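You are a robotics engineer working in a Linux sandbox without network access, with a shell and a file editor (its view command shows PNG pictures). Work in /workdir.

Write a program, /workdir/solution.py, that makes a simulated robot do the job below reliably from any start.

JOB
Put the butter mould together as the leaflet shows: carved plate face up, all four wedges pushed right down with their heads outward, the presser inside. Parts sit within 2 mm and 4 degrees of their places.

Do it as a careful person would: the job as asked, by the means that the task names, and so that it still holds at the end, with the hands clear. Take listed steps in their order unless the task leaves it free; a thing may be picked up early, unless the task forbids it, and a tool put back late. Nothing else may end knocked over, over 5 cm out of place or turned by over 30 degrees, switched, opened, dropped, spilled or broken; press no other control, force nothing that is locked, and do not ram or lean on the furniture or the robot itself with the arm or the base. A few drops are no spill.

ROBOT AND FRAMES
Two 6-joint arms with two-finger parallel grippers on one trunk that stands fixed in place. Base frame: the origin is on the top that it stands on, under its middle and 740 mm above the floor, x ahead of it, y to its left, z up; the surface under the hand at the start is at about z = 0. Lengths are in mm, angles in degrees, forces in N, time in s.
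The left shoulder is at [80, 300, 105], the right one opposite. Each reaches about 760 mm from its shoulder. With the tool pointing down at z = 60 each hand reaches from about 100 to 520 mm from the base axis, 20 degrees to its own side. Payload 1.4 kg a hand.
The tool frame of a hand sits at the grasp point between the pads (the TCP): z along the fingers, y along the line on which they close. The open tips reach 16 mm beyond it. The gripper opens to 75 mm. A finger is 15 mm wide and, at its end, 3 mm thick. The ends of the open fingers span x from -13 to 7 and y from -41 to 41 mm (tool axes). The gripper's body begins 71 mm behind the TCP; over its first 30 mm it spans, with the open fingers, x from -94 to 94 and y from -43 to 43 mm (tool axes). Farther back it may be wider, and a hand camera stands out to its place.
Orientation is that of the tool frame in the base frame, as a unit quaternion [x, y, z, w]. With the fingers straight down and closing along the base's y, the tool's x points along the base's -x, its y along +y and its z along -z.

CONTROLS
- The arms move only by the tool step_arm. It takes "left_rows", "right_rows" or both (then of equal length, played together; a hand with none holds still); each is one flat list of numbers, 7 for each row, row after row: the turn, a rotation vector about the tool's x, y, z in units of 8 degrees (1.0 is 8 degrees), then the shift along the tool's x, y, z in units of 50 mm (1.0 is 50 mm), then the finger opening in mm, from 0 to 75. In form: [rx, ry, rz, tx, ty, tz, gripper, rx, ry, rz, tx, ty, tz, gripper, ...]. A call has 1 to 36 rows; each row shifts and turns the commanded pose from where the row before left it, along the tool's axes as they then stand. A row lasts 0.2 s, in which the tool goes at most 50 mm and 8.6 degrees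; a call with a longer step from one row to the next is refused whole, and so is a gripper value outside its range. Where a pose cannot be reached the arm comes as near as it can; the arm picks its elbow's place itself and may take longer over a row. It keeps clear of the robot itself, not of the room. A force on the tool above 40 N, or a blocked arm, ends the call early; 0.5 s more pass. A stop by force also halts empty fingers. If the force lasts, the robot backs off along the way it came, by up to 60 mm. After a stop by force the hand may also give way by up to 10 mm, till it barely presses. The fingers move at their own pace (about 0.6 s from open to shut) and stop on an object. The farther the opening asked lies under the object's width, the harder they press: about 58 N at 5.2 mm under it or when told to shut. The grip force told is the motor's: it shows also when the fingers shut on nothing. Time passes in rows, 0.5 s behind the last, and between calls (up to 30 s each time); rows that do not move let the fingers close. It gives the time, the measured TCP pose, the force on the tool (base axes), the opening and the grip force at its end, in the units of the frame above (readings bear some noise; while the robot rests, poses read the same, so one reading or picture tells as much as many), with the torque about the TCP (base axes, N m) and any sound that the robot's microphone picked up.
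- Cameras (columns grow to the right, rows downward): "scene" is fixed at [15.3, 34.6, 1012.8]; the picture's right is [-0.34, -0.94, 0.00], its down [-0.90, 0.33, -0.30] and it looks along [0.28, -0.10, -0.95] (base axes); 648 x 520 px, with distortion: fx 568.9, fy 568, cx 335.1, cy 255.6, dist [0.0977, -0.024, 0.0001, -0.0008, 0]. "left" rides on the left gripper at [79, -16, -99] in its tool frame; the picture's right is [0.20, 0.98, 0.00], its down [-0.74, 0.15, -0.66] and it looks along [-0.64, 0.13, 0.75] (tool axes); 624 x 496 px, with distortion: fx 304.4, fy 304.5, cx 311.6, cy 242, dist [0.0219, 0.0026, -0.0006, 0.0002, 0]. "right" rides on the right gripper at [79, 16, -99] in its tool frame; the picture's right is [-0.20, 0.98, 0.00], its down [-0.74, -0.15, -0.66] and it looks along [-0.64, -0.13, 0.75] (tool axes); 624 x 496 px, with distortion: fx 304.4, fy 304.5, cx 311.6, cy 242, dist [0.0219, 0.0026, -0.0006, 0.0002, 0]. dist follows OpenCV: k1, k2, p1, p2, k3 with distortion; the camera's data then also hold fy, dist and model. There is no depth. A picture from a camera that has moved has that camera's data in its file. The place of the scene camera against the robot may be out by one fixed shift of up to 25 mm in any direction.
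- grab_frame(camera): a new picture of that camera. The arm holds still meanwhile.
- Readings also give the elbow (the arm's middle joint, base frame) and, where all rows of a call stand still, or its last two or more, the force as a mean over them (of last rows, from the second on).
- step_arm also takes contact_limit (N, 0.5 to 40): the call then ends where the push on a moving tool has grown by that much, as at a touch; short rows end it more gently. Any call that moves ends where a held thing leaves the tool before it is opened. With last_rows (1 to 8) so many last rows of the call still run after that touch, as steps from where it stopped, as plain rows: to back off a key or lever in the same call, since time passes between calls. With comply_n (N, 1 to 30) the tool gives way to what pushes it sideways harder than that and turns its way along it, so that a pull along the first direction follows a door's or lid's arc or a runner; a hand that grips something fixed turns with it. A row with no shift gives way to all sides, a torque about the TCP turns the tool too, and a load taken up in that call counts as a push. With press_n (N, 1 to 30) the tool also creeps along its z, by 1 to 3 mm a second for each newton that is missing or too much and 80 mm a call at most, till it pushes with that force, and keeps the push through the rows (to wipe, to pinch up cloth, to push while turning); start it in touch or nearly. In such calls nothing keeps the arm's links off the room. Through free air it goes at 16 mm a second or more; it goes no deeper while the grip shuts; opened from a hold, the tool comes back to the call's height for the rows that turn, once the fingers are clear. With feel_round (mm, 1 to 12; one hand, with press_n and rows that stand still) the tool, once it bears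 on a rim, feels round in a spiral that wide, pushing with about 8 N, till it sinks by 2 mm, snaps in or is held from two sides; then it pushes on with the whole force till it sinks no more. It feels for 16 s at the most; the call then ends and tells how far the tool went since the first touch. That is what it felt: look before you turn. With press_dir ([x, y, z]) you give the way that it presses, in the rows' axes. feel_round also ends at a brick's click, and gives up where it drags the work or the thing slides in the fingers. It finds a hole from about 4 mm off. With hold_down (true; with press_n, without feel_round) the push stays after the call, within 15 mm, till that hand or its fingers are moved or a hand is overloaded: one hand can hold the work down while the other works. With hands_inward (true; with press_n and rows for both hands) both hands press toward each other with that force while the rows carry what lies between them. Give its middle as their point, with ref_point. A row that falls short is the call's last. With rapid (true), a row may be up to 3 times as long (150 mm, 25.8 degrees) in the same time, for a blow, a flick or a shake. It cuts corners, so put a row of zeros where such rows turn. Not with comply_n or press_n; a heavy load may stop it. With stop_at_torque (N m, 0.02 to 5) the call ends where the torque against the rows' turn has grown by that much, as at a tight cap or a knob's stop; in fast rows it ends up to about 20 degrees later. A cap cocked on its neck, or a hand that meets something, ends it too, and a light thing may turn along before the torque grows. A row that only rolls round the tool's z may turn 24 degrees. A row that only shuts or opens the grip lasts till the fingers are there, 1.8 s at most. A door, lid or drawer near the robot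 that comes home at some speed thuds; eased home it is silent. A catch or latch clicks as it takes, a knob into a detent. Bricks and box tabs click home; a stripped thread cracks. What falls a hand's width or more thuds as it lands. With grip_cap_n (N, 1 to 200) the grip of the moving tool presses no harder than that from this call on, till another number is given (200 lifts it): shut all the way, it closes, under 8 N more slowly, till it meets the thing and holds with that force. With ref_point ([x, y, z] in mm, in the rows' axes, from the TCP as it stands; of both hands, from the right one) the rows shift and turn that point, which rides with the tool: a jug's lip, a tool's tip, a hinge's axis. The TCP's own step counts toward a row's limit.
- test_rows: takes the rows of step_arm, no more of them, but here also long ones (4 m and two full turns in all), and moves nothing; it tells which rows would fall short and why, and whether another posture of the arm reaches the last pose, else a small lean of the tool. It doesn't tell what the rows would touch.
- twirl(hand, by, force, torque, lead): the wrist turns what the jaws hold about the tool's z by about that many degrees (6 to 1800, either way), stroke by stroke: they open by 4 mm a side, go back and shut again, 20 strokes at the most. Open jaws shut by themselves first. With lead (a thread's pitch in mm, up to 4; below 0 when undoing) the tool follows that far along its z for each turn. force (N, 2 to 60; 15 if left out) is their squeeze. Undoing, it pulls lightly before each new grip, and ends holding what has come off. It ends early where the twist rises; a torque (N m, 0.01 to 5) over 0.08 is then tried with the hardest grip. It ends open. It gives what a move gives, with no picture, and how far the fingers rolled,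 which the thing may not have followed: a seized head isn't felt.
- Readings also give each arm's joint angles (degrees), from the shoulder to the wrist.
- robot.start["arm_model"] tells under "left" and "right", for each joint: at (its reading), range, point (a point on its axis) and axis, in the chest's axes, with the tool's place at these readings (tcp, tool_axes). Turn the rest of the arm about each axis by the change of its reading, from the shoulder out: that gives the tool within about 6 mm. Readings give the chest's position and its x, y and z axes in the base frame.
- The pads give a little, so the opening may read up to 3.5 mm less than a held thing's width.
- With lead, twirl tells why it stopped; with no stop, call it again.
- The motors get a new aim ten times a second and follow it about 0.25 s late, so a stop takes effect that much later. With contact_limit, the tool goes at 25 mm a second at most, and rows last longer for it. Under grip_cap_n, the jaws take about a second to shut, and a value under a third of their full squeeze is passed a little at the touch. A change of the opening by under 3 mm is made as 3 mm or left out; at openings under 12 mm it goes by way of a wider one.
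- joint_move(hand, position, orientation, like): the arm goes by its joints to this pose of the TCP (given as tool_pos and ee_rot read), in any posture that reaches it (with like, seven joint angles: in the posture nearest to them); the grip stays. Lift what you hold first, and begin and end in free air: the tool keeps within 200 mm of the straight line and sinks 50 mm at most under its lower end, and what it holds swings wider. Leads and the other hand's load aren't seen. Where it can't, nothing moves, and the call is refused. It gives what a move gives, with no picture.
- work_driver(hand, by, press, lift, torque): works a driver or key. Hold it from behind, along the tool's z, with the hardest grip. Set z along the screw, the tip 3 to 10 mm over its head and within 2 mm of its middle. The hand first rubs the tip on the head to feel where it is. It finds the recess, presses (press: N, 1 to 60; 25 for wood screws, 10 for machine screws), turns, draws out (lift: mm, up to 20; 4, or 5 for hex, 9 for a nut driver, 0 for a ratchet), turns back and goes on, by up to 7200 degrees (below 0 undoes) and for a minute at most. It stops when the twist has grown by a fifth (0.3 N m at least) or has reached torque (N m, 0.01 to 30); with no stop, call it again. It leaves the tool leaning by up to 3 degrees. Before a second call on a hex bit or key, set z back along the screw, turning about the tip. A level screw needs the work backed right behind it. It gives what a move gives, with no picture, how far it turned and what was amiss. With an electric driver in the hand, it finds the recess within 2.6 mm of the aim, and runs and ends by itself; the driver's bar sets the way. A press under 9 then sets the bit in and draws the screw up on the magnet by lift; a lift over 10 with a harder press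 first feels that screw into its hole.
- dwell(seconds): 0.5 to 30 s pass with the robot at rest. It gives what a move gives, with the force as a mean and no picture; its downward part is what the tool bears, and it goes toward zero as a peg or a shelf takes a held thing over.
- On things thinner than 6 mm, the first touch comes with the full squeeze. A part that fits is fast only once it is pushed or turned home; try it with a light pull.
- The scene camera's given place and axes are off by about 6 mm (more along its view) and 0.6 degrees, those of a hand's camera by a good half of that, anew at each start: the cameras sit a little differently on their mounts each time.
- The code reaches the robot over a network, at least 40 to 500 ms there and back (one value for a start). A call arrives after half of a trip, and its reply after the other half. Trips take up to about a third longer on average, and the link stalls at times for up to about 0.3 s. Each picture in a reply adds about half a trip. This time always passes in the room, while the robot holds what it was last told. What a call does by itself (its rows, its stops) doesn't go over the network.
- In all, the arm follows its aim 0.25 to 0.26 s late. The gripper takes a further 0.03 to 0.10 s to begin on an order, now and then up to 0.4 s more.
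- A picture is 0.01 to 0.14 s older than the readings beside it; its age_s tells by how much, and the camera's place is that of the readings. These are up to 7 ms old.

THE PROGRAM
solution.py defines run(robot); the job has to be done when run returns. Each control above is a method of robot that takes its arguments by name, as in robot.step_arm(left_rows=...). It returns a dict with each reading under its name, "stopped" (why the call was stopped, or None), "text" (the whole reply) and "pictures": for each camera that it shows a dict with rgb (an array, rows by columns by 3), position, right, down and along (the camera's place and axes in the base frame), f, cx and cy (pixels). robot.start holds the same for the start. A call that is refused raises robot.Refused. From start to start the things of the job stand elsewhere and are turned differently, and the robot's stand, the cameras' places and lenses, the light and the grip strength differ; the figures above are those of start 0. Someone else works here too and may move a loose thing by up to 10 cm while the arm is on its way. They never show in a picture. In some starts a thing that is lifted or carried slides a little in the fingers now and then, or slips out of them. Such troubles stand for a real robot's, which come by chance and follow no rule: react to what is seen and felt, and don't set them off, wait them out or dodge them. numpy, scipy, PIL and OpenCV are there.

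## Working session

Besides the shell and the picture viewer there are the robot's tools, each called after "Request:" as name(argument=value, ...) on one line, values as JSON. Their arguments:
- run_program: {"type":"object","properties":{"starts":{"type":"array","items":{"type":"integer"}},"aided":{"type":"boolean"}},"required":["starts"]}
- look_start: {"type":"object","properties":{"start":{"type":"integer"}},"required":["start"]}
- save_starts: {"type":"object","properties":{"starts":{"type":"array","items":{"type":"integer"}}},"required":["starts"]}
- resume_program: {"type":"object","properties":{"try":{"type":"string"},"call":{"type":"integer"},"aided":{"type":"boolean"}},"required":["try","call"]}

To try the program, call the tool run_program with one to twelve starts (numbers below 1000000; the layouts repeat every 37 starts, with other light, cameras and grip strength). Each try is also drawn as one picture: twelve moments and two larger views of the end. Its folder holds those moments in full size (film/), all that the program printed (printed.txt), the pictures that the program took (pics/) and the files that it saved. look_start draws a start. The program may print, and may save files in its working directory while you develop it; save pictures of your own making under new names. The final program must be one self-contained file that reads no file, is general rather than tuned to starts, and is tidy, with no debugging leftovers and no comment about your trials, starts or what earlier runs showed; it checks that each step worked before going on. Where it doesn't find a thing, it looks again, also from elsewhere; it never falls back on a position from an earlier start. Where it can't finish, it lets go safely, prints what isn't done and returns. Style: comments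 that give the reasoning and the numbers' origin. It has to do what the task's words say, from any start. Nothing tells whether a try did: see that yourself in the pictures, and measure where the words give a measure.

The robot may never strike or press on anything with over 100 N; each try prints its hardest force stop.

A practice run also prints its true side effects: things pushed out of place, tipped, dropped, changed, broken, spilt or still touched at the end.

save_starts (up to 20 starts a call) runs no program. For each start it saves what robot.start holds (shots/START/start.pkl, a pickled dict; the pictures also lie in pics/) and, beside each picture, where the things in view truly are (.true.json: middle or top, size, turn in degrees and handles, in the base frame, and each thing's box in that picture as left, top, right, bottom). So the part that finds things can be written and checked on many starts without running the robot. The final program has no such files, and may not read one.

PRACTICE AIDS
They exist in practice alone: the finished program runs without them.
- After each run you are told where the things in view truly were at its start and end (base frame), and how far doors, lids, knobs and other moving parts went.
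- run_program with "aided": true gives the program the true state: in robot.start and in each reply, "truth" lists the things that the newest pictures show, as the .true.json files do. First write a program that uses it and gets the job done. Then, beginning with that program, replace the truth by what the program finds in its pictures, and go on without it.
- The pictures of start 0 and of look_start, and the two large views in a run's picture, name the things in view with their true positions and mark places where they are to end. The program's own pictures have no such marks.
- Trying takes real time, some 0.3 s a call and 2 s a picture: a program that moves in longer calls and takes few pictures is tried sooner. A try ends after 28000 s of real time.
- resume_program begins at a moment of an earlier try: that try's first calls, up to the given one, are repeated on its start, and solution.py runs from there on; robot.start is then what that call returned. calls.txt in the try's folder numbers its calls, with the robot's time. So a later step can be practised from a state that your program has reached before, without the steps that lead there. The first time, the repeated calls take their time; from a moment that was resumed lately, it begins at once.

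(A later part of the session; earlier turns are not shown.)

```bash
cd /workdir; wc -l dev/src/*.py dev/debug.py; cat dev/src/80_job.py
```

```text
  167 dev/src/10_geometry.py
  103 dev/src/15_shapes.py
   53 dev/src/20_kinematics.py
  221 dev/src/30_vision.py
   81 dev/src/35_woodmap.py
   98 dev/src/40_world.py
  164 dev/src/50_hand.py
  350 dev/src/60_bench.py
  193 dev/src/70_plan.py
  291 dev/src/80_job.py
  133 dev/debug.py
 1854 total

# ---------------------------------------------------------------------------
# Handling one part
# ---------------------------------------------------------------------------

# The doubt about a part's pose between the pads just after the grip (mm, degrees).
IN_HAND = np.array([0.8, 0.5, 0.6, 1.0, 0.8, 0.8])
# How far a seated part can lie off its place, by the play of its joint.
PLAY = np.array([0.6, 0.6, 0.15, 0.4, 0.3, 0.4])
PRESS = 4.0  # mm beyond a touch; the soft arm then presses with about 1 N for each


def watch(bench, hand, *things):
    """Looks, and breaks off if one of these things is not where it should be."""
    verdicts = bench.look(hand)
    for thing in filter(None, things):
        if not thing.known or verdicts.get(thing) is False and thing.root is thing:
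            raise Setback(f"the {thing.kind} is not where it was")
    return verdicts


def approach(bench, hand, part, grip):
    """Brings the hand down to a pose on a part, looking on the way."""
    planned = part.pose()
    hand.opening = grip.opening
    bench.go_above(hand, planned @ grip.pose)
    # At 34 mm the fingertips are still over the part, at 5 mm they are round it.
    for height in (34, 5):
        watch(bench, hand, part)
        if norm((part.pose() - planned)[:3, 3]) > 25:
            raise Setback(f"the {part.kind} has been moved")
        hand.sink(part.pose() @ grip.pose, height, settle=height == 5)
    watch(bench, hand, part)
    hand.move(part.pose() @ grip.pose, speed=CREEP, shaking=True)


def grasp(bench, plan):
    hand, part, grip = plan.hand, plan.part, plan.grip
    approach(bench, hand, part, grip)
    error = vector_of(inv(hand.pose()) @ part.pose() @ grip.pose)
    hand.grip(0)
    # The pads give, so the opening reads up to 3.5 mm less than the part is wide.
    if not -4 < hand.gap - grip.width < 2.5:
        hand.grip(grip.opening)
        raise Setback(f"the fingers missed the {part.kind}")
    # The pads centre the part and square it up; only its error along them remains.
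    bench.put(part, hand, pose_of(error * [1, 0, 1, 0, 1, 0]) @ inv(grip.pose), IN_HAND)
    hand.load, hand.load_gap, part.seat = part, hand.gap, None


def take(bench, plan):
    hand, part, holder = plan.hand, plan.part, plan.part.parent
    grasp(bench, plan)
    start = eased = hand.pose()
    if part.kind == "wedge" and holder:
        # A wedge that is drawn along one wall of its slot can jam there and lift the block.
        mouth = part.pose() @ shift(5, 0, 24)
        eased = mouth @ ry(-2) @ inv(mouth) @ start
    hand.move(eased, shift(z=LIFT[part.kind]) @ eased, speed=2 * CREEP, shaking=True)
    if holder:
        bench.belief.loosen(holder, flat(1.5, 0.7))
    watch(bench, hand, part)


def size_up(bench, hand, holder, tool):
    """Where the load will hide the holder, looks at that from a little way off first."""
    over = bench.way_up(hand, tool)[-1]
    best, most, points = None, 2 * bench.sight(hand, over, holder), bench.moving_points(hand)
    for angle in range(0, 360, 30) if most < 700 else ():
        q, room = hand.joints(shift(*apply(rz(angle), (120, 0, 0))) @ hand.pose(q=over))
        if room > 2 and in_free_air(apply(hand.pose(q=q), points)):
            most, best = max((most, best), (bench.sight(hand, q, holder), q), key=lambda option: option[0])
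    if best is not None:
        bench.park(bench.other(hand))
        bench.cross(hand, best, settle=True)
        watch(bench, hand, holder)


def bring(bench, plan):
    """Takes the held part to its seat's gate, looking and correcting till it is there within a millimetre."""
    hand, seat = plan.hand, plan.seat
    planned = seat.frame()
    if seat.holder:
        size_up(bench, hand, seat.holder, plan.tool(shift(*seat.hover)))
    bench.go_above(hand, plan.tool(shift(*seat.hover)))
    watch(bench, hand, plan.part, seat.holder)
    if norm((seat.frame() - planned)[:3, 3]) > 25:
        raise Setback("the board has been moved")
    hand.sink(plan.tool(shift(*seat.hover)), 0, settle=True)
    watch(bench, hand, plan.part, seat.holder)
    for _ in range(3 if seat.holder else 0):
        hand.move(plan.tool(shift(*seat.gate)), settle=True)
        watch(bench, hand, plan.part, seat.holder)
        miss = plan.miss()
        if norm(miss[:2] - seat.gate[:2]) < 1 and abs(miss[2] - seat.gate[2]) < 2 and abs(miss[5]) < 0.6:
            break


def rub(plan, step, reach):
    """Rubs the part to and fro on the rim that it stands on, tipped so that its leading edge can drop in."""
    centre, goals = shift(*plan.pose[:3, 3]), []
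    step = shift(*step[:2], plan.miss()[2] - PRESS)
    # A wedge has millimetres of play along its mortise, so it need only go across.
    for angle in (90, 270) if plan.part.kind == "wedge" else (90, 270, 0, 180, 90):
        tipped = centre @ rz(angle) @ shift(reach) @ ry(1.5) @ rz(-angle) @ inv(centre)
        goals.append(plan.tool(step @ tipped))
    plan.hand.move(*goals, plan.tool(step), speed=CREEP, shaking=True)


def lower_in(bench, plan):
    """Lowers the part in short steps; where one gains nothing, the part stands on a rim."""
    hand, seat = plan.hand, plan.seat
    # Friction on the rim bends the soft wrist by up to 10 mm before the part slides at all.
    reaches = [4, 7, 10, 13]
    # Heights are known to about 2 mm, and matter less once the rim is far behind.
    down = seat.last + 2 + seat.rim / 10
    while (height := plan.miss()[2]) > down:
        goal = max(height - (7 if height > seat.rim - 5 else 15), seat.last or -PRESS)
        step = seat.gate * np.clip(goal / seat.gate[2], 0, 1)
        hand.move(plan.tool(shift(*step[:2], height - 1)), plan.tool(shift(*step[:2], goal)), speed=CREEP, shaking=True)
        if plan.miss()[2] > max(height - 2, down):
            if not reaches:
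                raise Setback(f"the {plan.part.kind} does not go in")
            rub(plan, step, reaches.pop(0))
            bench.belief.loosen(seat.holder, flat(1.0, 0.3))
            watch(bench, hand, plan.part, seat.holder)
        if norm(plan.miss()[:2] - step[:2]) > 6:
            raise Setback(f"the {plan.part.kind} has gone down beside its seat")
    if not seat.last:
        hand.move(plan.tool(shift(z=min(height, 3) - PRESS)), speed=CREEP, shaking=True)


def slide_on(bench, plan):
    """Slides an end over both tenons, and then up to the sides' shoulders."""
    out, centre = np.sign(plan.pose[0, 3]), shift(*plan.pose[:3, 3])
    lag = pitch = 0.0
    # The tenons' tips meet the end at 40 mm, and at 24 they are through. It has 1.2 mm of play upward.
    for x in (24, 24, -3, -3, -3, -3):
        left = out * plan.miss()[0]
        if x == 24 and left < 33:
            continue
        plan.hand.move(*(plan.tool(shift(out * (goal - lag), 0, 1) @ centre @ ry(-pitch) @ inv(centre))
                         for goal in (left - 1, x)), speed=CREEP, shaking=True)
        # The board is loose and may give way, so only a picture tells how far the end has got.
        bench.belief.loosen(bench.board, flat(3.0, 1.0))
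        watch(bench, plan.hand, plan.part, bench.board)
        miss = plan.miss()
        if out * miss[0] < 0.8:
            return
        if out * miss[0] > 36 and lag:
            break
        # Friction holds the end back and bends the wrist; the next push makes up for both.
        lag, pitch = min(lag + 0.6 * (out * miss[0] - x), lag + 5), np.clip(pitch + 0.8 * miss[4], -4, 4)
    if out * plan.miss()[0] > 1.8:
        raise Setback("the end does not slide on")


def set_down(bench, plan):
    plan.hand.move(plan.tool(shift(*plan.seat.gate)), settle=True)
    # The arm's errors leave the top's height in doubt by a few millimetres.
    plan.hand.move(plan.tool(shift(z=-PRESS - 2)), speed=CREEP, shaking=True)


def release(bench, plan):
    hand, part, seat = plan.hand, plan.part, plan.seat
    hand.relax()
    hand.load = None
    hand.grip(min(75, hand.load_gap + 14))
    # A wedge drops its last 15 mm, or may stick on the way.
    doubt = np.array([1.5, 1.5, 2 + seat.last / 3, 1.5, 1.5, 1.5]) if seat.holder else flat(5, 3)
    bench.put(part, seat.holder, plan.pose, doubt)
    hand.follow(bench.way_up(hand, hand.pose()), SLOW)
    hand.grip(75)
    if bench.look(hand, [part]).get(part) is False and part.known:
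        bench.forget(part)
    if not part.known:
        raise Setback(f"the {part.kind} is not where it was put")
    miss = plan.miss()
    if seat.holder and (norm(miss[:2]) > 2 + seat.last / 5 or miss[2] > 2 + seat.rim / 10 + seat.last
                        or norm(miss[3:]) > 4):
        grasp(bench, plan)
        raise Setback(f"the {part.kind} has not stayed in its seat")
    if seat.holder and not seat.last:
        bench.put(part, seat.holder, plan.pose, PLAY)
    part.seat = seat


def carry(bench, plan):
    if not plan.part.held:
        take(bench, plan)
    bring(bench, plan)
    if not plan.seat.holder:
        set_down(bench, plan)
    elif plan.part.kind == "end":
        slide_on(bench, plan)
    else:
        lower_in(bench, plan)
    release(bench, plan)


def recover(bench, plan):
    """After a setback: takes note of a lost load, draws a held one out of its seat, and lifts the hands."""
    for hand in bench.hands:
        if hand.load:
            # The fingers need a moment to close on nothing.
            hand.note(bench.robot.dwell(seconds=0.7))
            if not hand.holds():
                bench.forget(hand.load)
                hand.load = None
        if plan and plan.part is hand.load and (not plan.seat.holder or plan.seat.holder.known):
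            if norm(plan.miss()[:3]) < norm(plan.seat.gate):
                hand.move(*(plan.tool(shift(*step)) for step in (plan.seat.gate, plan.seat.hover)),
                          speed=2 * CREEP, shaking=True)
        hand.follow(bench.way_up(hand, hand.pose()), 2 * SLOW)


# ---------------------------------------------------------------------------
# The job
# ---------------------------------------------------------------------------

SPARE_MOVES = 8  # in one step, for detours and for tries that fail


def wanted(bench):
    return [bench.board] + [thing for thing in bench.things if thing.kind in LIFT and not thing.seat
                            and thing is not bench.block]


def fill(bench, parts, seats):
    """Puts the parts into the seats, planning afresh after each move."""
    trouble = None
    for spare in range(len(parts) + SPARE_MOVES, -1, -1):
        waiting, plan = [part for part in parts if part.seat not in seats], None
        if not waiting:
            return
        if not spare:
            raise Setback(trouble or f"the {parts[0].kind} is out of reach")
        try:
            bench.search([bench.board, *waiting])
            plan = next_plan(bench, waiting, [seat for seat in seats if all(seat is not part.seat for part in parts)])
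            if plan.part is bench.block and bench.block_home is None:
                bench.block_home = bench.block.pose()
            carry(bench, plan)
        except Setback as reason:
            trouble = str(reason)
            if plan is None:
                raise
            recover(bench, plan)


def push_home(bench, wedge):
    """Pushes a wedge right down with the shut fingertips, harder each time till it is seen to be down."""
    for force in (10, 10, 18, 26):
        try:
            bench.search([bench.board])
            costs = access(bench, wedge, [wedge.pose()], [wedge], PUSHES)
            costs = np.maximum(costs, strain(bench, wedge, [wedge.pose() @ shift(z=-force)], PUSHES))
            h, g = np.unravel_index((costs + [push.cost for push in PUSHES]).argmin(), costs.shape)
            if not np.isfinite(costs[h, g]):
                raise Setback("no hand can push the wedge")
            hand, plan = bench.hands[h], Plan(0, bench.hands[h], wedge, PUSHES[g], wedge.seat, wedge.seat.poses[0])
            approach(bench, hand, wedge, plan.grip)
            hand.move(bench.board.pose() @ plan.pose @ shift(z=-force) @ plan.grip.pose, speed=CREEP)
            hand.move(shift(z=25) @ hand.pose())
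            bench.belief.loosen(wedge, np.array([1, 0.5, 1 + abs(plan.miss()[2]), 1, 1, 1]))
            bench.belief.loosen(bench.board, flat(1.0, 0.3))
            hand.follow(bench.way_up(hand, hand.pose()), 2 * SLOW)
            hand.grip(75)
            if bench.look(hand, [wedge]).get(wedge) is not False and plan.miss()[2] < 1.5:
                return
        except Setback:
            recover(bench, None)
    raise Setback("a wedge does not go right down")


def run(robot):
    bench = Bench(robot)
    try:
        bench.search(bench.things)
        for seats in mould_seats(bench.board):
            parts = bench.all(seats[0].kind)
            fill(bench, parts, seats)
            if seats[0].kind == "wedge":
                for wedge in parts:
                    push_home(bench, wedge)
        if bench.block_home is not None:
            fill(bench, [bench.block], [table_seat(bench.block, bench.block_home)])
    except Setback as reason:
        print("Not done:", reason)
    for hand in bench.hands:
        bench.park(hand)
```

```bash
cd /workdir; cat dev/src/10_geometry.py dev/src/15_shapes.py
```

```text
import itertools

import cv2
import numpy as np
from scipy.spatial import ConvexHull
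from scipy.spatial.transform import Rotation

# ---------------------------------------------------------------------------
# Poses: 4 x 4 matrices; lengths in mm, angles in degrees
# ---------------------------------------------------------------------------


def shift(x=0.0, y=0.0, z=0.0):
    T = np.eye(4)
    T[:3, 3] = x, y, z
    return T


def turn(axis, angle):
    """A turn about the x, y or z axis (axis 0, 1 or 2)."""
    c, s = np.cos(np.radians(angle)), np.sin(np.radians(angle))
    i, j = (axis + 1) % 3, (axis + 2) % 3
    T = np.eye(4)
    T[i, i], T[i, j], T[j, i], T[j, j] = c, -s, s, c
    return T


def rx(angle):
    return turn(0, angle)


def ry(angle):
    return turn(1, angle)


def rz(angle):
    return turn(2, angle)


def inv(T):
    out = np.eye(4)
    out[:3, :3] = T[:3, :3].T
    out[:3, 3] = -T[:3, :3].T @ T[:3, 3]
    return out


def apply(T, points):
    return np.asarray(points, float) @ T[:3, :3].T + T[:3, 3]


def pose_of(vector):
    """The pose for [shift x, y, z, rotation vector x, y, z]."""
    T = shift(*vector[:3])
    T[:3, :3] = cv2.Rodrigues(np.radians(np.array(vector[3:], float)))[0]
    return T


def vector_of(T):
    return np.r_[T[:3, 3], Rotation.from_matrix(T[:3, :3]).as_rotvec(degrees=True)]


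def yaw_of(T):
    return np.degrees(np.arctan2(T[1, 0], T[0, 0]))


def norm(v):
    return float(np.linalg.norm(v))


def unit(v):
    return v / (np.linalg.norm(v, axis=-1, keepdims=True) + 1e-12)


# ---------------------------------------------------------------------------
# Solids: unions of convex pieces, with sample points along their edges
# ---------------------------------------------------------------------------


def box(x0, x1, y0, y1, z0, z1):
    return np.array(list(itertools.product((x0, x1), (y0, y1), (z0, z1))), float)


def prism(outline_xz, y0, y1):
    return np.array([(x, y, z) for x, z in outline_xz for y in (y0, y1)], float)


def lathe(profile_rz, x=0.0, sides=20):
    angles = np.arange(sides) * 2 * np.pi / sides
    return np.array([(x + r * np.cos(a), r * np.sin(a), z) for r, z in profile_rz for a in angles])


class Solid:
    """A shape that can be drawn into a picture and tested for collisions.

    marks are lines drawn on a face that looks up, such as the rim of a hole.
    """

    def __init__(self, pieces, marks=(), step=3.0, edges=True):
        self.pieces = pieces
        self.corners = np.vstack(pieces)
        self.middle = (self.corners.min(0) + self.corners.max(0)) / 2
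        self.radius = np.linalg.norm(self.corners - self.middle, axis=1).max()
        hulls = [ConvexHull(piece) for piece in pieces]
        self.planes = [np.unique(hull.equations.round(5), axis=0) for hull in hulls]
        if edges:
            self._sample_edges(hulls, marks, step)

    def depth(self, points):
        """Distance from the surface (a lower bound near corners); negative inside."""
        return np.min([(points @ p[:, :3].T + p[:, 3]).max(-1) for p in self.planes], axis=0)

    def first_hit(self, eye, rays, grow=0.0):
        """The least t > 0 at which eye + t * ray enters the solid, else infinity."""
        first = np.full(len(rays), np.inf)
        along = rays @ (self.middle - eye)
        reach = (self.middle - eye) @ (self.middle - eye) - (self.radius + 2 * grow + 1) ** 2
        near = np.flatnonzero(along * np.abs(along) >= reach * (rays * rays).sum(1)) if reach > 0 \
            else np.arange(len(rays))
        if len(near):
            for planes in self.planes:
                rate = planes[:, :3] @ rays[near].T
                rate[np.abs(rate) < 1e-9] = 1e-9
                t = (grow - planes[:, :3] @ eye - planes[:, 3])[:, None] / rate
                enter = np.where(rate < 0, t, 0).max(0)
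                leave = np.where(rate > 0, t, np.inf).min(0)
                first[near] = np.minimum(first[near], np.where(enter < leave, enter, np.inf))
        return first

    def _sample_edges(self, hulls, marks, step):
        ends, share, offset = [], [], 0
        for piece, hull in zip(self.pieces, hulls):
            for i, neighbours in enumerate(hull.neighbors):
                for k, j in enumerate(neighbours):
                    if j > i and hull.equations[i, :3] @ hull.equations[j, :3] < 0.9999:
                        a, b = np.delete(hull.simplices[i], k)
                        count = max(1, round(norm(piece[a] - piece[b]) / step))
                        ends += [(offset + a, offset + b)] * count
                        share += list((np.arange(count) + 0.5) / count)
            offset += len(piece)
        ends, share = np.array(ends), np.array(share)[:, None]
        a, b = self.corners[ends[:, 0]], self.corners[ends[:, 1]]
        points, tangents = a + (b - a) * share, unit(b - a)
        # A small ring round each point shows the faces that meet there in the
        # whole solid; where pieces merely join, half of the ring is inside.
        u = unit(np.cross(tangents, [0.3, 0.5, 0.81]))
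        v = np.cross(tangents, u)

        def spoke(angle):
            return np.cos(angle)[..., None] * u + np.sin(angle)[..., None] * v

        count = 120
        inside = np.array([self.depth(points + 0.1 * spoke(np.array(k * 2 * np.pi / count))) < 1e-3
                           for k in range(count)])
        begins, stops = inside & ~np.roll(inside, 1, 0), ~inside & np.roll(inside, 1, 0)
        bend = 180 - inside.sum(0) * 360 / count
        keep = (begins.sum(0) == 1) & (np.abs(bend) > 5)
        _, first = np.unique(points.round(1), axis=0, return_index=True)
        keep &= np.isin(np.arange(len(points)), first)
        face_a = spoke((begins.argmax(0) - 0.5) * 2 * np.pi / count - np.pi / 2)
        face_b = spoke((stops.argmax(0) - 0.5) * 2 * np.pi / count + np.pi / 2)
        columns = [points[keep], tangents[keep], face_a[keep], face_b[keep], bend[keep]]
        for line in marks:
            line = np.array(line, float)
            up = np.tile([0.0, 0.0, 1.0], (len(line) - 1, 1))
            more = [(line[1:] + line[:-1]) / 2, unit(line[1:] - line[:-1]), up, up, np.full(len(up), -90.0)]
            columns = [np.concatenate(pair) for pair in zip(columns, more)]
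        self.points, self.tangents, self.face_a, self.face_b, self.bend = columns

# ---------------------------------------------------------------------------
# The shapes, as measured in close pictures. A part's x runs along it and its
# origin is the middle of its underside; a wedge's origin is the tip of its
# straight back, and its head stands out toward +x.
# ---------------------------------------------------------------------------

BOTH = (-1, 1)
BOARD_TOP, GROOVE_FLOOR, PLATE_TOP = 16.0, 11.0, 27.0
SIDE_Y = 36.5        # the middle of the grooves and of the mortises
SHOULDER_X = 70.0    # where a side's tenons begin
TENON_TOP = 47.2
RACK_FLOOR, RACK_SLOTS = 8.0, (-78, -26, 26, 78)
PLACES_IN_RACK = [shift(x, 0, RACK_FLOOR) @ rz(90) for x in RACK_SLOTS]  # the sides, then the ends
PLACES_IN_BLOCK = [shift(x, 0, 6) @ ry(1) for x in (-64.5, -26.5, 11.5, 49.5)]


def circle(x, radius, z):
    return [(x + radius * np.cos(a), radius * np.sin(a), z) for a in np.linspace(0, 2 * np.pi, 13)]


def board_shape():
    pieces = [box(-135, 135, -62, 62, 0, GROOVE_FLOOR), box(-70.7, 70.7, -28.4, 28.4, GROOVE_FLOOR, BOARD_TOP)]
    for s in BOTH:
        pieces += [box(s * 70.7, s * 135, -62, 62, GROOVE_FLOOR, BOARD_TOP),
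                   box(-70.7, 70.7, s * 44.6, s * 62, GROOVE_FLOOR, BOARD_TOP),
                   lathe([(3, BOARD_TOP), (3, 20.5), (1.3, 24)], s * 52, 12)]
    return Solid(pieces)


def side_shape():
    pieces = [box(-SHOULDER_X, SHOULDER_X, -7.5, 7.5, 0, 70)]
    low, top = TENON_TOP - 24, TENON_TOP
    for s in BOTH:
        chamfer = box(s * 110, s * 110, -5, 5, low + 2.5, top - 2.5)[4:]
        pieces += [box(s * SHOULDER_X, s * 83.6, -7.5, 7.5, low, top),
                   box(s * 83.6, s * 97, 4, 7.5, low, top), box(s * 83.6, s * 97, -7.5, -4, low, top),
                   np.vstack([box(s * 97, s * 106.7, -7.5, 7.5, low, top), chamfer])]
    return Solid(pieces)


def end_shape():
    low, top = 17.0, 42.5
    arch = [(s * x, z) for x, z in ((60, top), (60, 59.7), (45, 70.1), (22, 75.2)) for s in BOTH] + [(0, 76)]
    return Solid([box(-60, 60, -7, 7, 0, low), box(-28.4, 28.4, -7, 7, low, top), prism(arch, -7, 7)]
                 + [box(s * 44.6, s * 60, -7, 7, low, top) for s in BOTH])


def wedge_shape():
    return Solid([prism([(0, 0), (7.3, 0), (11.8, 37.8), (0, 37.8)], -3.5, 3.5),
                  prism([(0, 37.8), (19.6, 37.8), (19.6, 67.7), (15.4, 74), (0, 74)], -3.5, 3.5)], step=1.5)


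def presser_shape():
    base = np.vstack([box(-67, 67, -26, 26, 0, 0)[::2], box(-69, 69, -28, 28, 2, 12.2)])
    return Solid([base, lathe([(13, 12.2), (10, 18.6)]), lathe([(10, 18.6), (10, 48)]),
                  lathe([(10, 48), (14, 57), (14, 77.5), (9, 82), (1, 84)])])


def rack_shape():
    return Solid([box(-95, 95, -55, 55, 0, RACK_FLOOR)]
                 + [box(x + s * 8.7, x + s * 15, -55, 55, RACK_FLOOR, 20) for x in RACK_SLOTS for s in BOTH])


SHAPES = {
    "board": board_shape(),
    "plate": Solid([box(-69, 69, -28, 28, 0, 11)], marks=[circle(s * 52, 4, 11) for s in BOTH]),
    "side": side_shape(),
    "end": end_shape(),
    "wedge": wedge_shape(),
    "presser": presser_shape(),
    "block": Solid([box(-80, 80, -22, 22, 0, 30)]),
    "rack": rack_shape(),
}
# The ways in which a thing may lie on the table.
RESTS = {kind: [np.eye(4)] for kind in SHAPES}
# The camera pole and the arms' feet.
STAND = Solid([box(-45, 45, -45, 45, 0, 1000)] + [box(-10, 130, s * 230, s * 370, 0, 150) for s in BOTH], edges=False)


def finger_shape(sign):
    """A finger in the tool's frame, with its pad at y = 0. Levels: z, near edge, far edge, pad, back."""
    levels = [(14, 6.7, -4, -0.3, 2.5), (1.2, 6.9, -17.4, 0.1, 4.6), (-13.2, 7.2, -28.6, 0.5, 7),
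              (-43.3, 7.3, -52.1, 1.4, 19.4), (-54, 7.4, -60.5, 1.7, 23.8)]
    rings = [box(far, near, sign * pad, sign * back, z, z)[::2] for z, near, far, pad, back in levels]
    return Solid([np.vstack(pair) for pair in zip(rings, rings[1:])], step=1.5)


def grid(x0, x1, y0, y1, z0, z1, step=12):
    """Points on the faces of a box."""
    axes = [np.linspace(a, b, int(np.ceil(abs(b - a) / step)) + 1) for a, b in ((x0, x1), (y0, y1), (z0, z1))]
    points = np.array(list(itertools.product(*axes)))
    return points[((points == (x0, y0, z0)) | (points == (x1, y1, z1))).any(1)]


FINGERS = {sign: finger_shape(sign) for sign in BOTH}
# What of the gripper's body may stand between its camera and the work.
BODY = Solid([box(-94, 12, -66, 66, -100, -54)], edges=False)
TIP = 16.0  # how far the fingertips reach beyond the TCP
# For keeping clear: a finger, and the left hand's body, wrist motor, camera and camera arm, 3 mm too large.
FINGER_POINTS = np.vstack([FINGERS[1].points[::3], box(-4, 7, 0, 3, TIP, TIP), grid(-62, 8, 2, 24, -62, -62)])
HAND_POINTS = np.vstack([grid(-97, 15, -46, 46, -101, -68), grid(-80, -8, -36, 36, -200, -101, 25),
                         grid(67, 110, -37, 3, -127, -80), grid(0, 70, -8, -8, -125, -125)])
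```

```bash
cd /workdir; cat dev/src/20_kinematics.py dev/src/30_vision.py dev/src/35_woodmap.py dev/src/40_world.py
```

```text
# ---------------------------------------------------------------------------
# The arms' kinematics (lengths as robot.start["arm_model"] gives them)
# ---------------------------------------------------------------------------

DOWN = np.diag([-1.0, 1.0, -1.0, 1.0])  # the tool with its fingers straight down
UPPER_ARM, FOREARM, WRIST = 264.0, (245.0, 0.0, 60.0), 74.0
WRIST_TO_TCP = (-44.0, 0.0, -166.25)
# Base turn, shoulder, elbow, wrist pitch, wrist swing, roll.
LOWEST = np.array([-148.0, -88.0, 2.0, -88.0, -88.0, -118.0])
HIGHEST = np.array([148.0, 118.0, 175.0, 88.0, 88.0, 118.0])
SIGN = {"left": 1, "right": -1}


def foot_of(side):
    return np.array([60.0, 300.0 * SIGN[side], 105.0])


def links(side, q):
    """The frames of shoulder, elbow, wrist pitch, wrist and tool."""
    shoulder = shift(*foot_of(side)) @ rz(q[0]) @ shift(20) @ ry(q[1])
    elbow = shoulder @ shift(0, 0, UPPER_ARM) @ ry(q[2] - 90)
    pitch = elbow @ shift(*FOREARM) @ ry(q[3] - 90)
    wrist = pitch @ shift(0, 0, -WRIST) @ rx(q[4]) @ rz(q[5])
    return shoulder, elbow, pitch, wrist, wrist @ shift(*WRIST_TO_TCP) @ DOWN


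def forward(side, q):
    return links(side, q)[-1]


def inverse(side, tools, offsets=0.0):
    """Joint readings for one or many tool poses, and how far (degrees) they stay from any limit.

    offsets are what the true angles have beyond their readings.
    """
    axes = tools[..., :3, :3] @ DOWN[:3, :3]
    x, y, z = np.moveaxis(tools[..., :3, 3] - axes @ WRIST_TO_TCP - foot_of(side), -1, 0)
    base = np.arctan2(y, x)
    c, s = np.cos(base)[..., None], np.sin(base)[..., None]
    ahead, across = c * axes[..., 0, :] + s * axes[..., 1, :], c * axes[..., 1, :] - s * axes[..., 0, :]
    pitch = np.arctan2(ahead[..., 2], axes[..., 2, 2])
    swing, roll = np.arcsin(np.clip(-across[..., 2], -1, 1)), np.arctan2(across[..., 0], across[..., 1])
    out, up = np.hypot(x, y) - 20 + WRIST * np.sin(pitch), z + WRIST * np.cos(pitch)
    span, forearm = np.hypot(out, up), np.hypot(FOREARM[0], FOREARM[2])
    bend = np.arccos(np.clip((span ** 2 - UPPER_ARM ** 2 - forearm ** 2) / (2 * UPPER_ARM * forearm), -1, 1))
    shoulder = np.arctan2(out, up) - np.arctan2(forearm * np.sin(bend), UPPER_ARM + forearm * np.cos(bend))
    elbow = bend + np.arctan2(FOREARM[2], FOREARM[0])
    q = np.degrees(np.stack([base, shoulder, elbow, pitch + np.pi - shoulder - elbow, swing, roll], -1))
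    q = q - offsets
    # Toward the stretched arm, 3 mm of reach count as a degree.
    room = np.minimum(np.minimum(q - LOWEST, HIGHEST - q).min(-1), (UPPER_ARM + forearm - 2 - span) / 3)
    return q, room

# ---------------------------------------------------------------------------
# Seeing: the edges of known shapes are fitted to the edges in a picture
# ---------------------------------------------------------------------------


class View:
    """One picture with its lens, and the pose that the robot gives for it."""

    def __init__(self, picture):
        self.rgb = np.asarray(picture["rgb"]).astype(np.float32)
        self.height, self.width = self.rgb.shape[:2]
        self.focal = np.array([picture["f"], picture.get("fy", picture["f"])], float)
        self.centre = np.array([picture["cx"], picture["cy"]], float)
        self.dist = np.array(picture.get("dist", np.zeros(5)), float)
        self.given = shift(*picture["position"])
        axes = np.array([picture["right"], picture["down"], picture["along"]], float).T
        self.given[:3, :3] = Rotation.from_matrix(axes).as_matrix()
        # Red against blue tells wood (about 0.35) from the grey top and the
        # black fingers (about 0), in sun and in shade alike.
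        soft = cv2.GaussianBlur(self.rgb, (0, 0), 0.8)
        self.warmth = (soft[..., 0] - soft[..., 2]) / (soft[..., 0] + soft[..., 2] + 12)
        self.layers = np.dstack([self.rgb, self.warmth])

    def project(self, points):
        x, y = (points[..., :2] / np.maximum(points[..., 2:], 1.0)).T
        r2 = np.minimum(x * x + y * y, 4.0)
        k1, k2, p1, p2, k3 = self.dist
        radial = 1 + r2 * (k1 + r2 * (k2 + r2 * k3))
        u = x * radial + 2 * p1 * x * y + p2 * (r2 + 2 * x * x)
        v = y * radial + 2 * p2 * x * y + p1 * (r2 + 2 * y * y)
        return np.array([u, v]).T * self.focal + self.centre

    def rays(self, pixels):
        plain = ((np.asarray(pixels, float) - self.centre) / self.focal).reshape(-1, 1, 2)
        return np.c_[cv2.undistortPoints(plain, np.eye(3), self.dist)[:, 0], np.ones(len(plain))]

    def on_top(self, rays):
        """Which rays end on the open top, short of the leaflet and the wooden walls."""
        rays, eye = rays @ self.given[:3, :3].T, self.given[:3, 3]
        x, y, _ = (eye + rays * eye[2] / np.maximum(-rays[:, 2:], 1e-6)).T
        return (x > -40) & (x < 640) & (np.abs(y) < 700)

    def shows(self, pixels, border=3):
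        return np.all((pixels >= border) & (pixels <= [self.width - 1 - border, self.height - 1 - border]), -1)


def sample(image, pixels):
    pixels = pixels.astype(np.float32)
    return cv2.remap(image, pixels[..., 0], pixels[..., 1], cv2.INTER_LINEAR, borderMode=cv2.BORDER_REPLICATE)


class Item:
    """A solid as it takes part in a fit: wooden or not, fitted or only hiding others."""

    def __init__(self, solid, fitted=True, wooden=True, grow=0.0):
        self.solid, self.fitted, self.wooden, self.grow = solid, fitted, wooden, grow


class Edges:
    """The points of the items' edges that a camera sees, for poses in the camera's frame."""

    def __init__(self, view, items, poses, spacing):
        owner, index, points, tangents, outward = [], [], [], [], []
        for k, (item, T) in enumerate(zip(items, poses)):
            if not item.fitted:
                continue
            solid = item.solid
            sight = unit(inv(T)[:3, 3] - solid.points)
            a, b = (solid.face_a * sight).sum(1), (solid.face_b * sight).sum(1)
            rim = (a * b < 0) & (solid.bend > 0)
            # Gentle bends show as an outline only, and so does all of a black finger.
            crease = (np.minimum(a, b) > 0) & (np.abs(solid.bend) > 35) & item.wooden
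            P = apply(T, solid.points)
            chosen = np.flatnonzero((rim | crease) & (P[:, 2] > 30) & view.shows(view.project(P)))
            owner.append(np.full(len(chosen), k))
            index.append(chosen)
            points.append(P[chosen])
            tangents.append(solid.tangents[chosen] @ T[:3, :3].T)
            outward.append(((solid.face_a + solid.face_b) * rim[:, None])[chosen] @ T[:3, :3].T)
        self.owner, self.index = np.concatenate(owner), np.concatenate(index)
        self.points, tangents, outward = np.vstack(points), np.vstack(tangents), np.vstack(outward)
        self.pixels = view.project(self.points)
        run = view.project(self.points + tangents) - self.pixels
        self.normals = unit(run)[:, ::-1] * [1, -1]
        side = ((view.project(self.points + 0.1 * outward) - self.pixels) * self.normals).sum(1)
        self.normals[side < 0] *= -1
        self.rim = np.abs(outward).sum(1) > 0
        self.foreshortened = np.linalg.norm(run, axis=1) * self.points[:, 2] / view.focal[0] < 0.2
        self.bare = np.zeros(len(self.owner), bool)
        if not len(self.owner):
            return
        # One point for each cell of the picture, so that far things count no more than they show.
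        cell = np.c_[self.pixels // spacing, self.owner, np.abs(self.normals[:, 0]) > 0.7]
        self._keep(np.isin(np.arange(len(cell)), np.unique(cell, axis=0, return_index=True)[1]) & ~self.foreshortened)
        if not len(self.owner):
            return
        seen, covered = np.ones(len(self.owner), bool), np.zeros(len(self.owner), bool)
        beside = view.rays(self.pixels + 2.5 * self.normals)
        for k, (item, T) in enumerate(zip(items, poses)):
            eye = inv(T)[:3, 3]
            hit = item.solid.first_hit(eye, self.points @ T[:3, :3], -0.05 if item.fitted else item.grow)
            seen &= hit > 1 - 0.5 / self.points[:, 2]
            if item.wooden:
                covered |= np.isfinite(item.solid.first_hit(eye, beside @ T[:3, :3]))
        # Where wood stands against the bare top, the picture must get less warm outward.
        self.bare = self.rim & ~covered & view.on_top(beside) & np.array([item.wooden for item in items])[self.owner]
        self._keep(seen)

    def _keep(self, mask):
        for name, column in vars(self).items():
            setattr(self, name, column[mask])

    def strength(self, view, reach):
        """How much of an edge there is (0 to 1), and its gradient, at half pixels along each normal."""
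        offsets = np.arange(-reach - 1.5, reach + 1.6, 0.5)
        tangents = self.normals[:, ::-1] * [1, -1]
        line = self.pixels[:, None] + offsets[:, None] * self.normals[:, None]
        profile = sum(sample(view.layers, line + t * tangents[:, None]) for t in (-2, -1, 0, 1, 2)) / 5
        inner, outer = profile[:, :-6] + profile[:, 1:-5] + profile[:, 2:-4], \
            profile[:, 6:] + profile[:, 5:-1] + profile[:, 4:-2]
        step = (inner - outer) / 3
        near = profile[:, 1:-5] + 2 * profile[:, 2:-4] - 2 * profile[:, 4:-2] - profile[:, 5:-1]
        gradient = np.linalg.norm(near[..., :3], axis=-1)
        contrast = np.linalg.norm(step[..., :3], axis=-1) / (np.linalg.norm(inner + outer, axis=-1) / 6 + 25)
        any_edge = contrast ** 2 / (contrast ** 2 + 0.06 ** 2)
        wood_edge = np.clip(step[..., 3] / 0.1, 0, 1)
        return np.where(self.bare[:, None], wood_edge, 0.6 * any_edge), gradient


def edge_peaks(strength, gradient, reach):
    """The offsets of the gradient's peaks, to a fraction of a pixel, with their strengths."""
    left, middle, right = gradient[:, :-2], gradient[:, 1:-1], gradient[:, 2:]
    peak = (middle > left) & (middle >= right)
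    fraction = np.clip((left - right) / np.minimum(2 * (left - 2 * middle + right), -1e-6), -0.5, 0.5)
    offsets = -reach + 0.5 * (np.arange(1, gradient.shape[1] - 1) + fraction)
    weights = np.where(peak, strength[:, 1:-1], 0)
    best = np.argsort(-weights, axis=1)[:, :max(3, int(reach * 0.6))]
    return np.take_along_axis(offsets, best, 1), np.take_along_axis(weights, best, 1)


class Fit:
    """Fits items to a picture.

    poses_of(x) gives each item's pose in the camera's frame. The unknowns x
    are scaled so that they are expected at 0 give or take 1.
    """

    # Neighbouring points err alike, so about six of them count as one measurement.
    SHARE = 1 / 6
    BEVEL = 0.25  # mm by which a rounded edge may seem to lie off its line

    def __init__(self, view, items, poses_of, size):
        self.view, self.items, self.poses_of = view, items, poses_of
        self.x, self.information = np.zeros(size), np.eye(size)
        self.count, self.found = np.zeros(len(items)), np.zeros(len(items))

    def _linearise(self, spacing):
        poses = np.array(self.poses_of(self.x))
        edges = Edges(self.view, self.items, poses, spacing)
        back = np.array([inv(T) for T in poses])
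        columns = []
        for delta in np.eye(len(self.x)) * 0.01:
            moves = (np.array(self.poses_of(self.x + delta)) @ back)[edges.owner]
            moved = np.einsum("nij,nj->ni", moves[:, :3, :3], edges.points) + moves[:, :3, 3]
            columns.append(((self.view.project(moved) - edges.pixels) * edges.normals).sum(1) / 0.01)
        return edges, np.array(columns).T

    def _descend(self, edges, slopes, offsets, weights, step, widths):
        """Pulls each point toward its nearest strong peaks, with a narrowing tolerance."""
        for pixels in widths:
            width = np.hypot(pixels, self.BEVEL * self.view.focal[0] / edges.points[:, 2])
            miss = offsets - (slopes @ step)[:, None]
            pull = weights * np.exp(-0.5 * (miss / width[:, None]) ** 2)
            total = pull.sum(1)
            trust = self.SHARE * total / (total + 0.25) / width ** 2
            wanted = (pull * miss).sum(1) / (total + 1e-9)
            information = slopes.T @ (trust[:, None] * slopes) + np.eye(len(step))
            step = step + np.linalg.solve(information, slopes.T @ (trust * wanted) - self.x - step)
        score = self.SHARE * np.log1p(pull.max(1) / 0.15).sum() - 0.5 * norm(self.x + step) ** 2
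        return step, score, information, pull.max(1)

    def search(self, within=30.0, tries=2500):
        """Tries many poses that move the edges by about within pixels at most, and takes the best."""
        edges, slopes = self._linearise(7)
        if len(slopes) < 8:
            return self
        effect, axes = np.linalg.eigh(slopes.T @ slopes / len(slopes))
        spread = axes / np.sqrt(1 + np.abs(effect) / within ** 2)
        reach = int(np.clip(2.2 * np.percentile(np.linalg.norm(slopes @ spread, axis=1), 85), 5, 60))
        width = max(1.2, reach / 10)
        strength, gradient = edges.strength(self.view, reach)
        offsets, weights = edge_peaks(strength, gradient, reach)
        grid = np.arange(-reach - 1, reach + 2)
        table = np.log1p((weights[..., None] * np.exp(-0.5 * ((offsets[..., None] - grid) / width) ** 2)).max(1) / 0.15)
        table[:, [0, -1]] = 0
        random = np.random.default_rng(0)
        steps = random.standard_normal((tries, len(self.x))) @ spread.T * random.uniform(0.3, 1.2, (tries, 1))
        steps[0] = 0
        cells = np.clip(np.rint(steps @ slopes.T).astype(int) + reach + 1, 0, len(grid) - 1)
        scores = table[np.arange(len(slopes)), cells].sum(1)
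        widths = np.geomspace(1.5 * width, 1.0, 10)
        found = [self._descend(edges, slopes, offsets, weights, steps[k], widths)
                 for k in [0, *np.argsort(-scores)[:14]]]
        self.x = self.x + max(found, key=lambda result: result[1])[0]
        return self

    def polish(self, rounds=(2.0, 1.0)):
        """Settles on the nearest edges, and counts each item's points in sight and those that found one."""
        for width in rounds:
            edges, slopes = self._linearise(3)
            if len(slopes) < 8:
                return self
            reach = int(2.5 * width + 1.5)
            offsets, weights = edge_peaks(*edges.strength(self.view, reach), reach)
            step, _, self.information, match = self._descend(
                edges, slopes, offsets, weights, np.zeros(len(self.x)), np.geomspace(width, width * 0.45, 8))
            self.x = self.x + step
        self.count = np.bincount(edges.owner, minlength=len(self.items))
        self.found = np.bincount(edges.owner, match > 0.15, len(self.items))
        return self


class WoodMap:
    """Where a picture shows wood that no known thing explains, laid out over the table.

    A point inside a thing always shows as wood. Of an upright line beside a
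    thing, the foot or the top shows as something else. Both hold from any
    side, so one template for each turn of a thing serves the whole table.
    """

    CELL, MARGIN = 5.0, 165.0  # the margin holds the largest template

    def __init__(self, view, camera, items, poses, low, high):
        self.view, self.eye, self.levels = view, inv(camera), {}
        self.X, self.Y = np.meshgrid(*[np.arange(a - self.MARGIN, b + self.MARGIN, self.CELL)
                                       for a, b in zip(low, high)])
        self.wanted = (self.X >= low[0]) & (self.X <= high[0]) & (self.Y >= low[1]) & (self.Y <= high[1])
        coarse = np.dstack(np.meshgrid(np.arange(2, view.width, 4), np.arange(2, view.height, 4)))
        rays = view.rays(coarse.reshape(-1, 2))
        hidden = np.zeros((2, len(rays)), np.float32)
        for item, T in zip(items, poses):
            hidden[int(item.wooden)] += np.isfinite(item.solid.first_hit(inv(T)[:3, 3], rays @ T[:3, :3],
                                                                         item.grow + 2))
        by_hand, by_wood = (cv2.resize(np.minimum(layer, 1).reshape(coarse.shape[:2]), (view.width, view.height))
                            for layer in hidden)
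        # Against the top, whatever the camera's colour cast, wood is warmer by 0.2, or by 0.1 in
        # glaring sun. The leaflet's paper, round its pictures of wood, is 0.05 warmer and much brighter.
        top = view.on_top(rays) & (hidden.sum(0) == 0)
        top |= not top.any()
        light = view.rgb.sum(-1)
        warmer = view.warmth - np.percentile(view.warmth[2::4, 2::4].ravel()[top], 35)
        paper = (warmer > 0.025) & (light > 1.35 * np.percentile(light[2::4, 2::4].ravel()[top], 35))
        wood = np.clip((warmer - 0.07) / 0.08, 0, 1) * (1 - by_wood)
        image = np.dstack([wood, (1 - wood) * (1 - 0.6 * paper)])
        self.image = (image + (0.5 - image) * by_hand[..., None]).astype(np.float32)

    def level(self, z):
        """For the points at this height: how surely they show as wood, and as the bare top."""
        if z not in self.levels:
            points = apply(self.eye, np.c_[self.X.ravel(), self.Y.ravel(), np.full(self.X.size, z)])
            pixels = self.view.project(points)
            valid = (self.view.shows(pixels, 0) & (points[:, 2] > 30)).reshape(self.X.shape)
            self.levels[z] = sample(self.image, pixels.reshape(*self.X.shape, 2)) * valid[..., None]
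        return self.levels[z]

    def places(self, solids, poses, most):
        """The likeliest places of a group of solids: (score up to 2, pose on the table)."""
        corners = np.vstack([apply(T, solid.corners) for solid, T in zip(solids, poses)])
        top = round(corners[:, 2].max())
        heights = sorted({3, max(top // 2, 3), max(top - 5, 3)})
        half = int(np.linalg.norm(corners[:, :2], axis=1).max() / self.CELL) + 5
        x, y = np.meshgrid(*[np.arange(-half, half + 1) * self.CELL] * 2)
        inside = np.array([np.min([solid.depth(apply(inv(T), np.dstack([x, y, 0 * x + z])))
                                   for solid, T in zip(solids, poses)], 0) < 0.5 for z in heights], np.float32)
        outline = ConvexHull(corners[:, :2]).equations
        beyond = (np.dstack([x, y]) @ outline[:, :2].T + outline[:, 2]).max(-1)
        ring = ((beyond > 3) & (beyond < 15)).astype(np.float32)
        maps = [self.level(z)[..., 0] for z in heights] + [np.maximum(self.level(0)[..., 1], self.level(top)[..., 1])]
        templates = [*inside / inside.sum(), ring / ring.sum()]
        yaws, scores = np.arange(0, 360, 7.5), []
        for yaw in yaws:
            turned = cv2.getRotationMatrix2D((half, half), -yaw, 1.0)
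            scores.append(sum(cv2.filter2D(layer, -1, cv2.warpAffine(template, turned, ring.shape),
                                           borderType=cv2.BORDER_CONSTANT)
                              for layer, template in zip(maps, templates)))
        scores, found = np.array(scores) * self.wanted, []
        for _ in range(most):
            k, row, column = np.unravel_index(scores.argmax(), scores.shape)
            found.append((scores[k, row, column], shift(self.X[row, column], self.Y[row, column]) @ rz(yaws[k])))
            alike = np.abs((yaws - yaws[k] + 180) % 360 - 180) < 50
            scores[alike, max(row - 10, 0):row + 11, max(column - 10, 0):column + 11] = 0
        return found


def looks_carved(view, pose):
    """Whether the top of a plate, at this pose in the camera's frame, shows the carving's dark lines."""
    points = apply(pose, grid(-42, 42, -22, 22, 11, 11, 2))
    size = int(16 * view.focal[0] / norm(pose[:3, 3])) | 1
    light = view.rgb.sum(-1)
    darker = light / (cv2.morphologyEx(light, cv2.MORPH_CLOSE, np.ones((size, size))) + 1)
    return np.mean(sample(darker, view.project(points)[None]) < 0.82) > 0.12

# ---------------------------------------------------------------------------
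# What is known: the arms' errors and the things' places, in one Kalman filter
# ---------------------------------------------------------------------------


class Unknown:
    """Six numbers that pictures correct. This one is a pose, corrected in its own frame."""

    def moved(self, value, delta):
        return value @ pose_of(delta)


class Offsets(Unknown):
    def moved(self, value, delta):
        return value + delta


class Thing(Unknown):
    """A thing with its pose in its parent's frame: the table (None), another thing or a hand."""

    def __init__(self, kind, values):
        self.kind, self.solid, self.values = kind, SHAPES[kind], values
        self.parent, self.seat = None, None
        self.last_place = None   # where to look first when it has gone

    @property
    def root(self):
        return self.parent.root if isinstance(self.parent, Thing) else self

    @property
    def known(self):
        return self.root in self.values

    @property
    def held(self):
        return isinstance(self.parent, Hand)

    def moved(self, value, delta):
        # A held thing shifts and turns about the pads, and a loose one on the table.
        if self.held:
            return pose_of(delta) @ value
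        if self.parent is None:
            return shift(*value[:3, 3]) @ pose_of(delta) @ shift(*-value[:3, 3]) @ value
        return value @ pose_of(delta)

    def pose(self, values=None):
        values = values or self.values
        return values[self] if self.parent is None else self.parent.pose(values) @ values[self]


class Belief:
    """The values of all unknowns, and their joint covariance."""

    def __init__(self):
        self.values, self.slots, self.covariance = {}, {}, np.zeros((0, 0))

    def enrol(self, key):
        self.slots[key] = len(self.covariance) + np.arange(6)
        self.covariance = np.pad(self.covariance, (0, 6))
        return key

    def declare(self, key, value, spread):
        """Starts afresh with this value, give or take spread."""
        self.values[key] = value
        self.fade(key, 0.0, spread)

    def fade(self, key, keep, spread):
        """Keeps that share of the unknown's error and adds new doubt to it."""
        slot = self.slots[key]
        self.covariance[slot] *= keep
        self.covariance[:, slot] *= keep
        self.covariance[slot, slot] += np.square(spread)

    def loosen(self, key, spread):
        self.fade(key, 1.0, spread)

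    def whiten(self, keys):
        """A matrix that turns independent unit errors in these keys into errors of all unknowns."""
        slots = np.concatenate([self.slots[key] for key in keys])
        variances, axes = np.linalg.eigh(self.covariance[np.ix_(slots, slots)])
        counts = variances > 1e-4
        return self.covariance[:, slots] @ (axes[:, counts] / np.sqrt(variances[counts]))

    def tried(self, keys, delta):
        return {**self.values, **{key: key.moved(self.values[key], delta[self.slots[key]]) for key in keys}}

    def absorb(self, gain, x, information):
        self.values.update(self.tried(list(self.values), gain @ x))
        self.covariance -= gain @ (np.eye(len(x)) - np.linalg.inv(information)) @ gain.T

    def state(self):
        return dict(self.values), self.covariance.copy()

    def restore(self, state):
        self.values.clear()
        self.values.update(state[0])
        self.covariance = state[1].copy()
```

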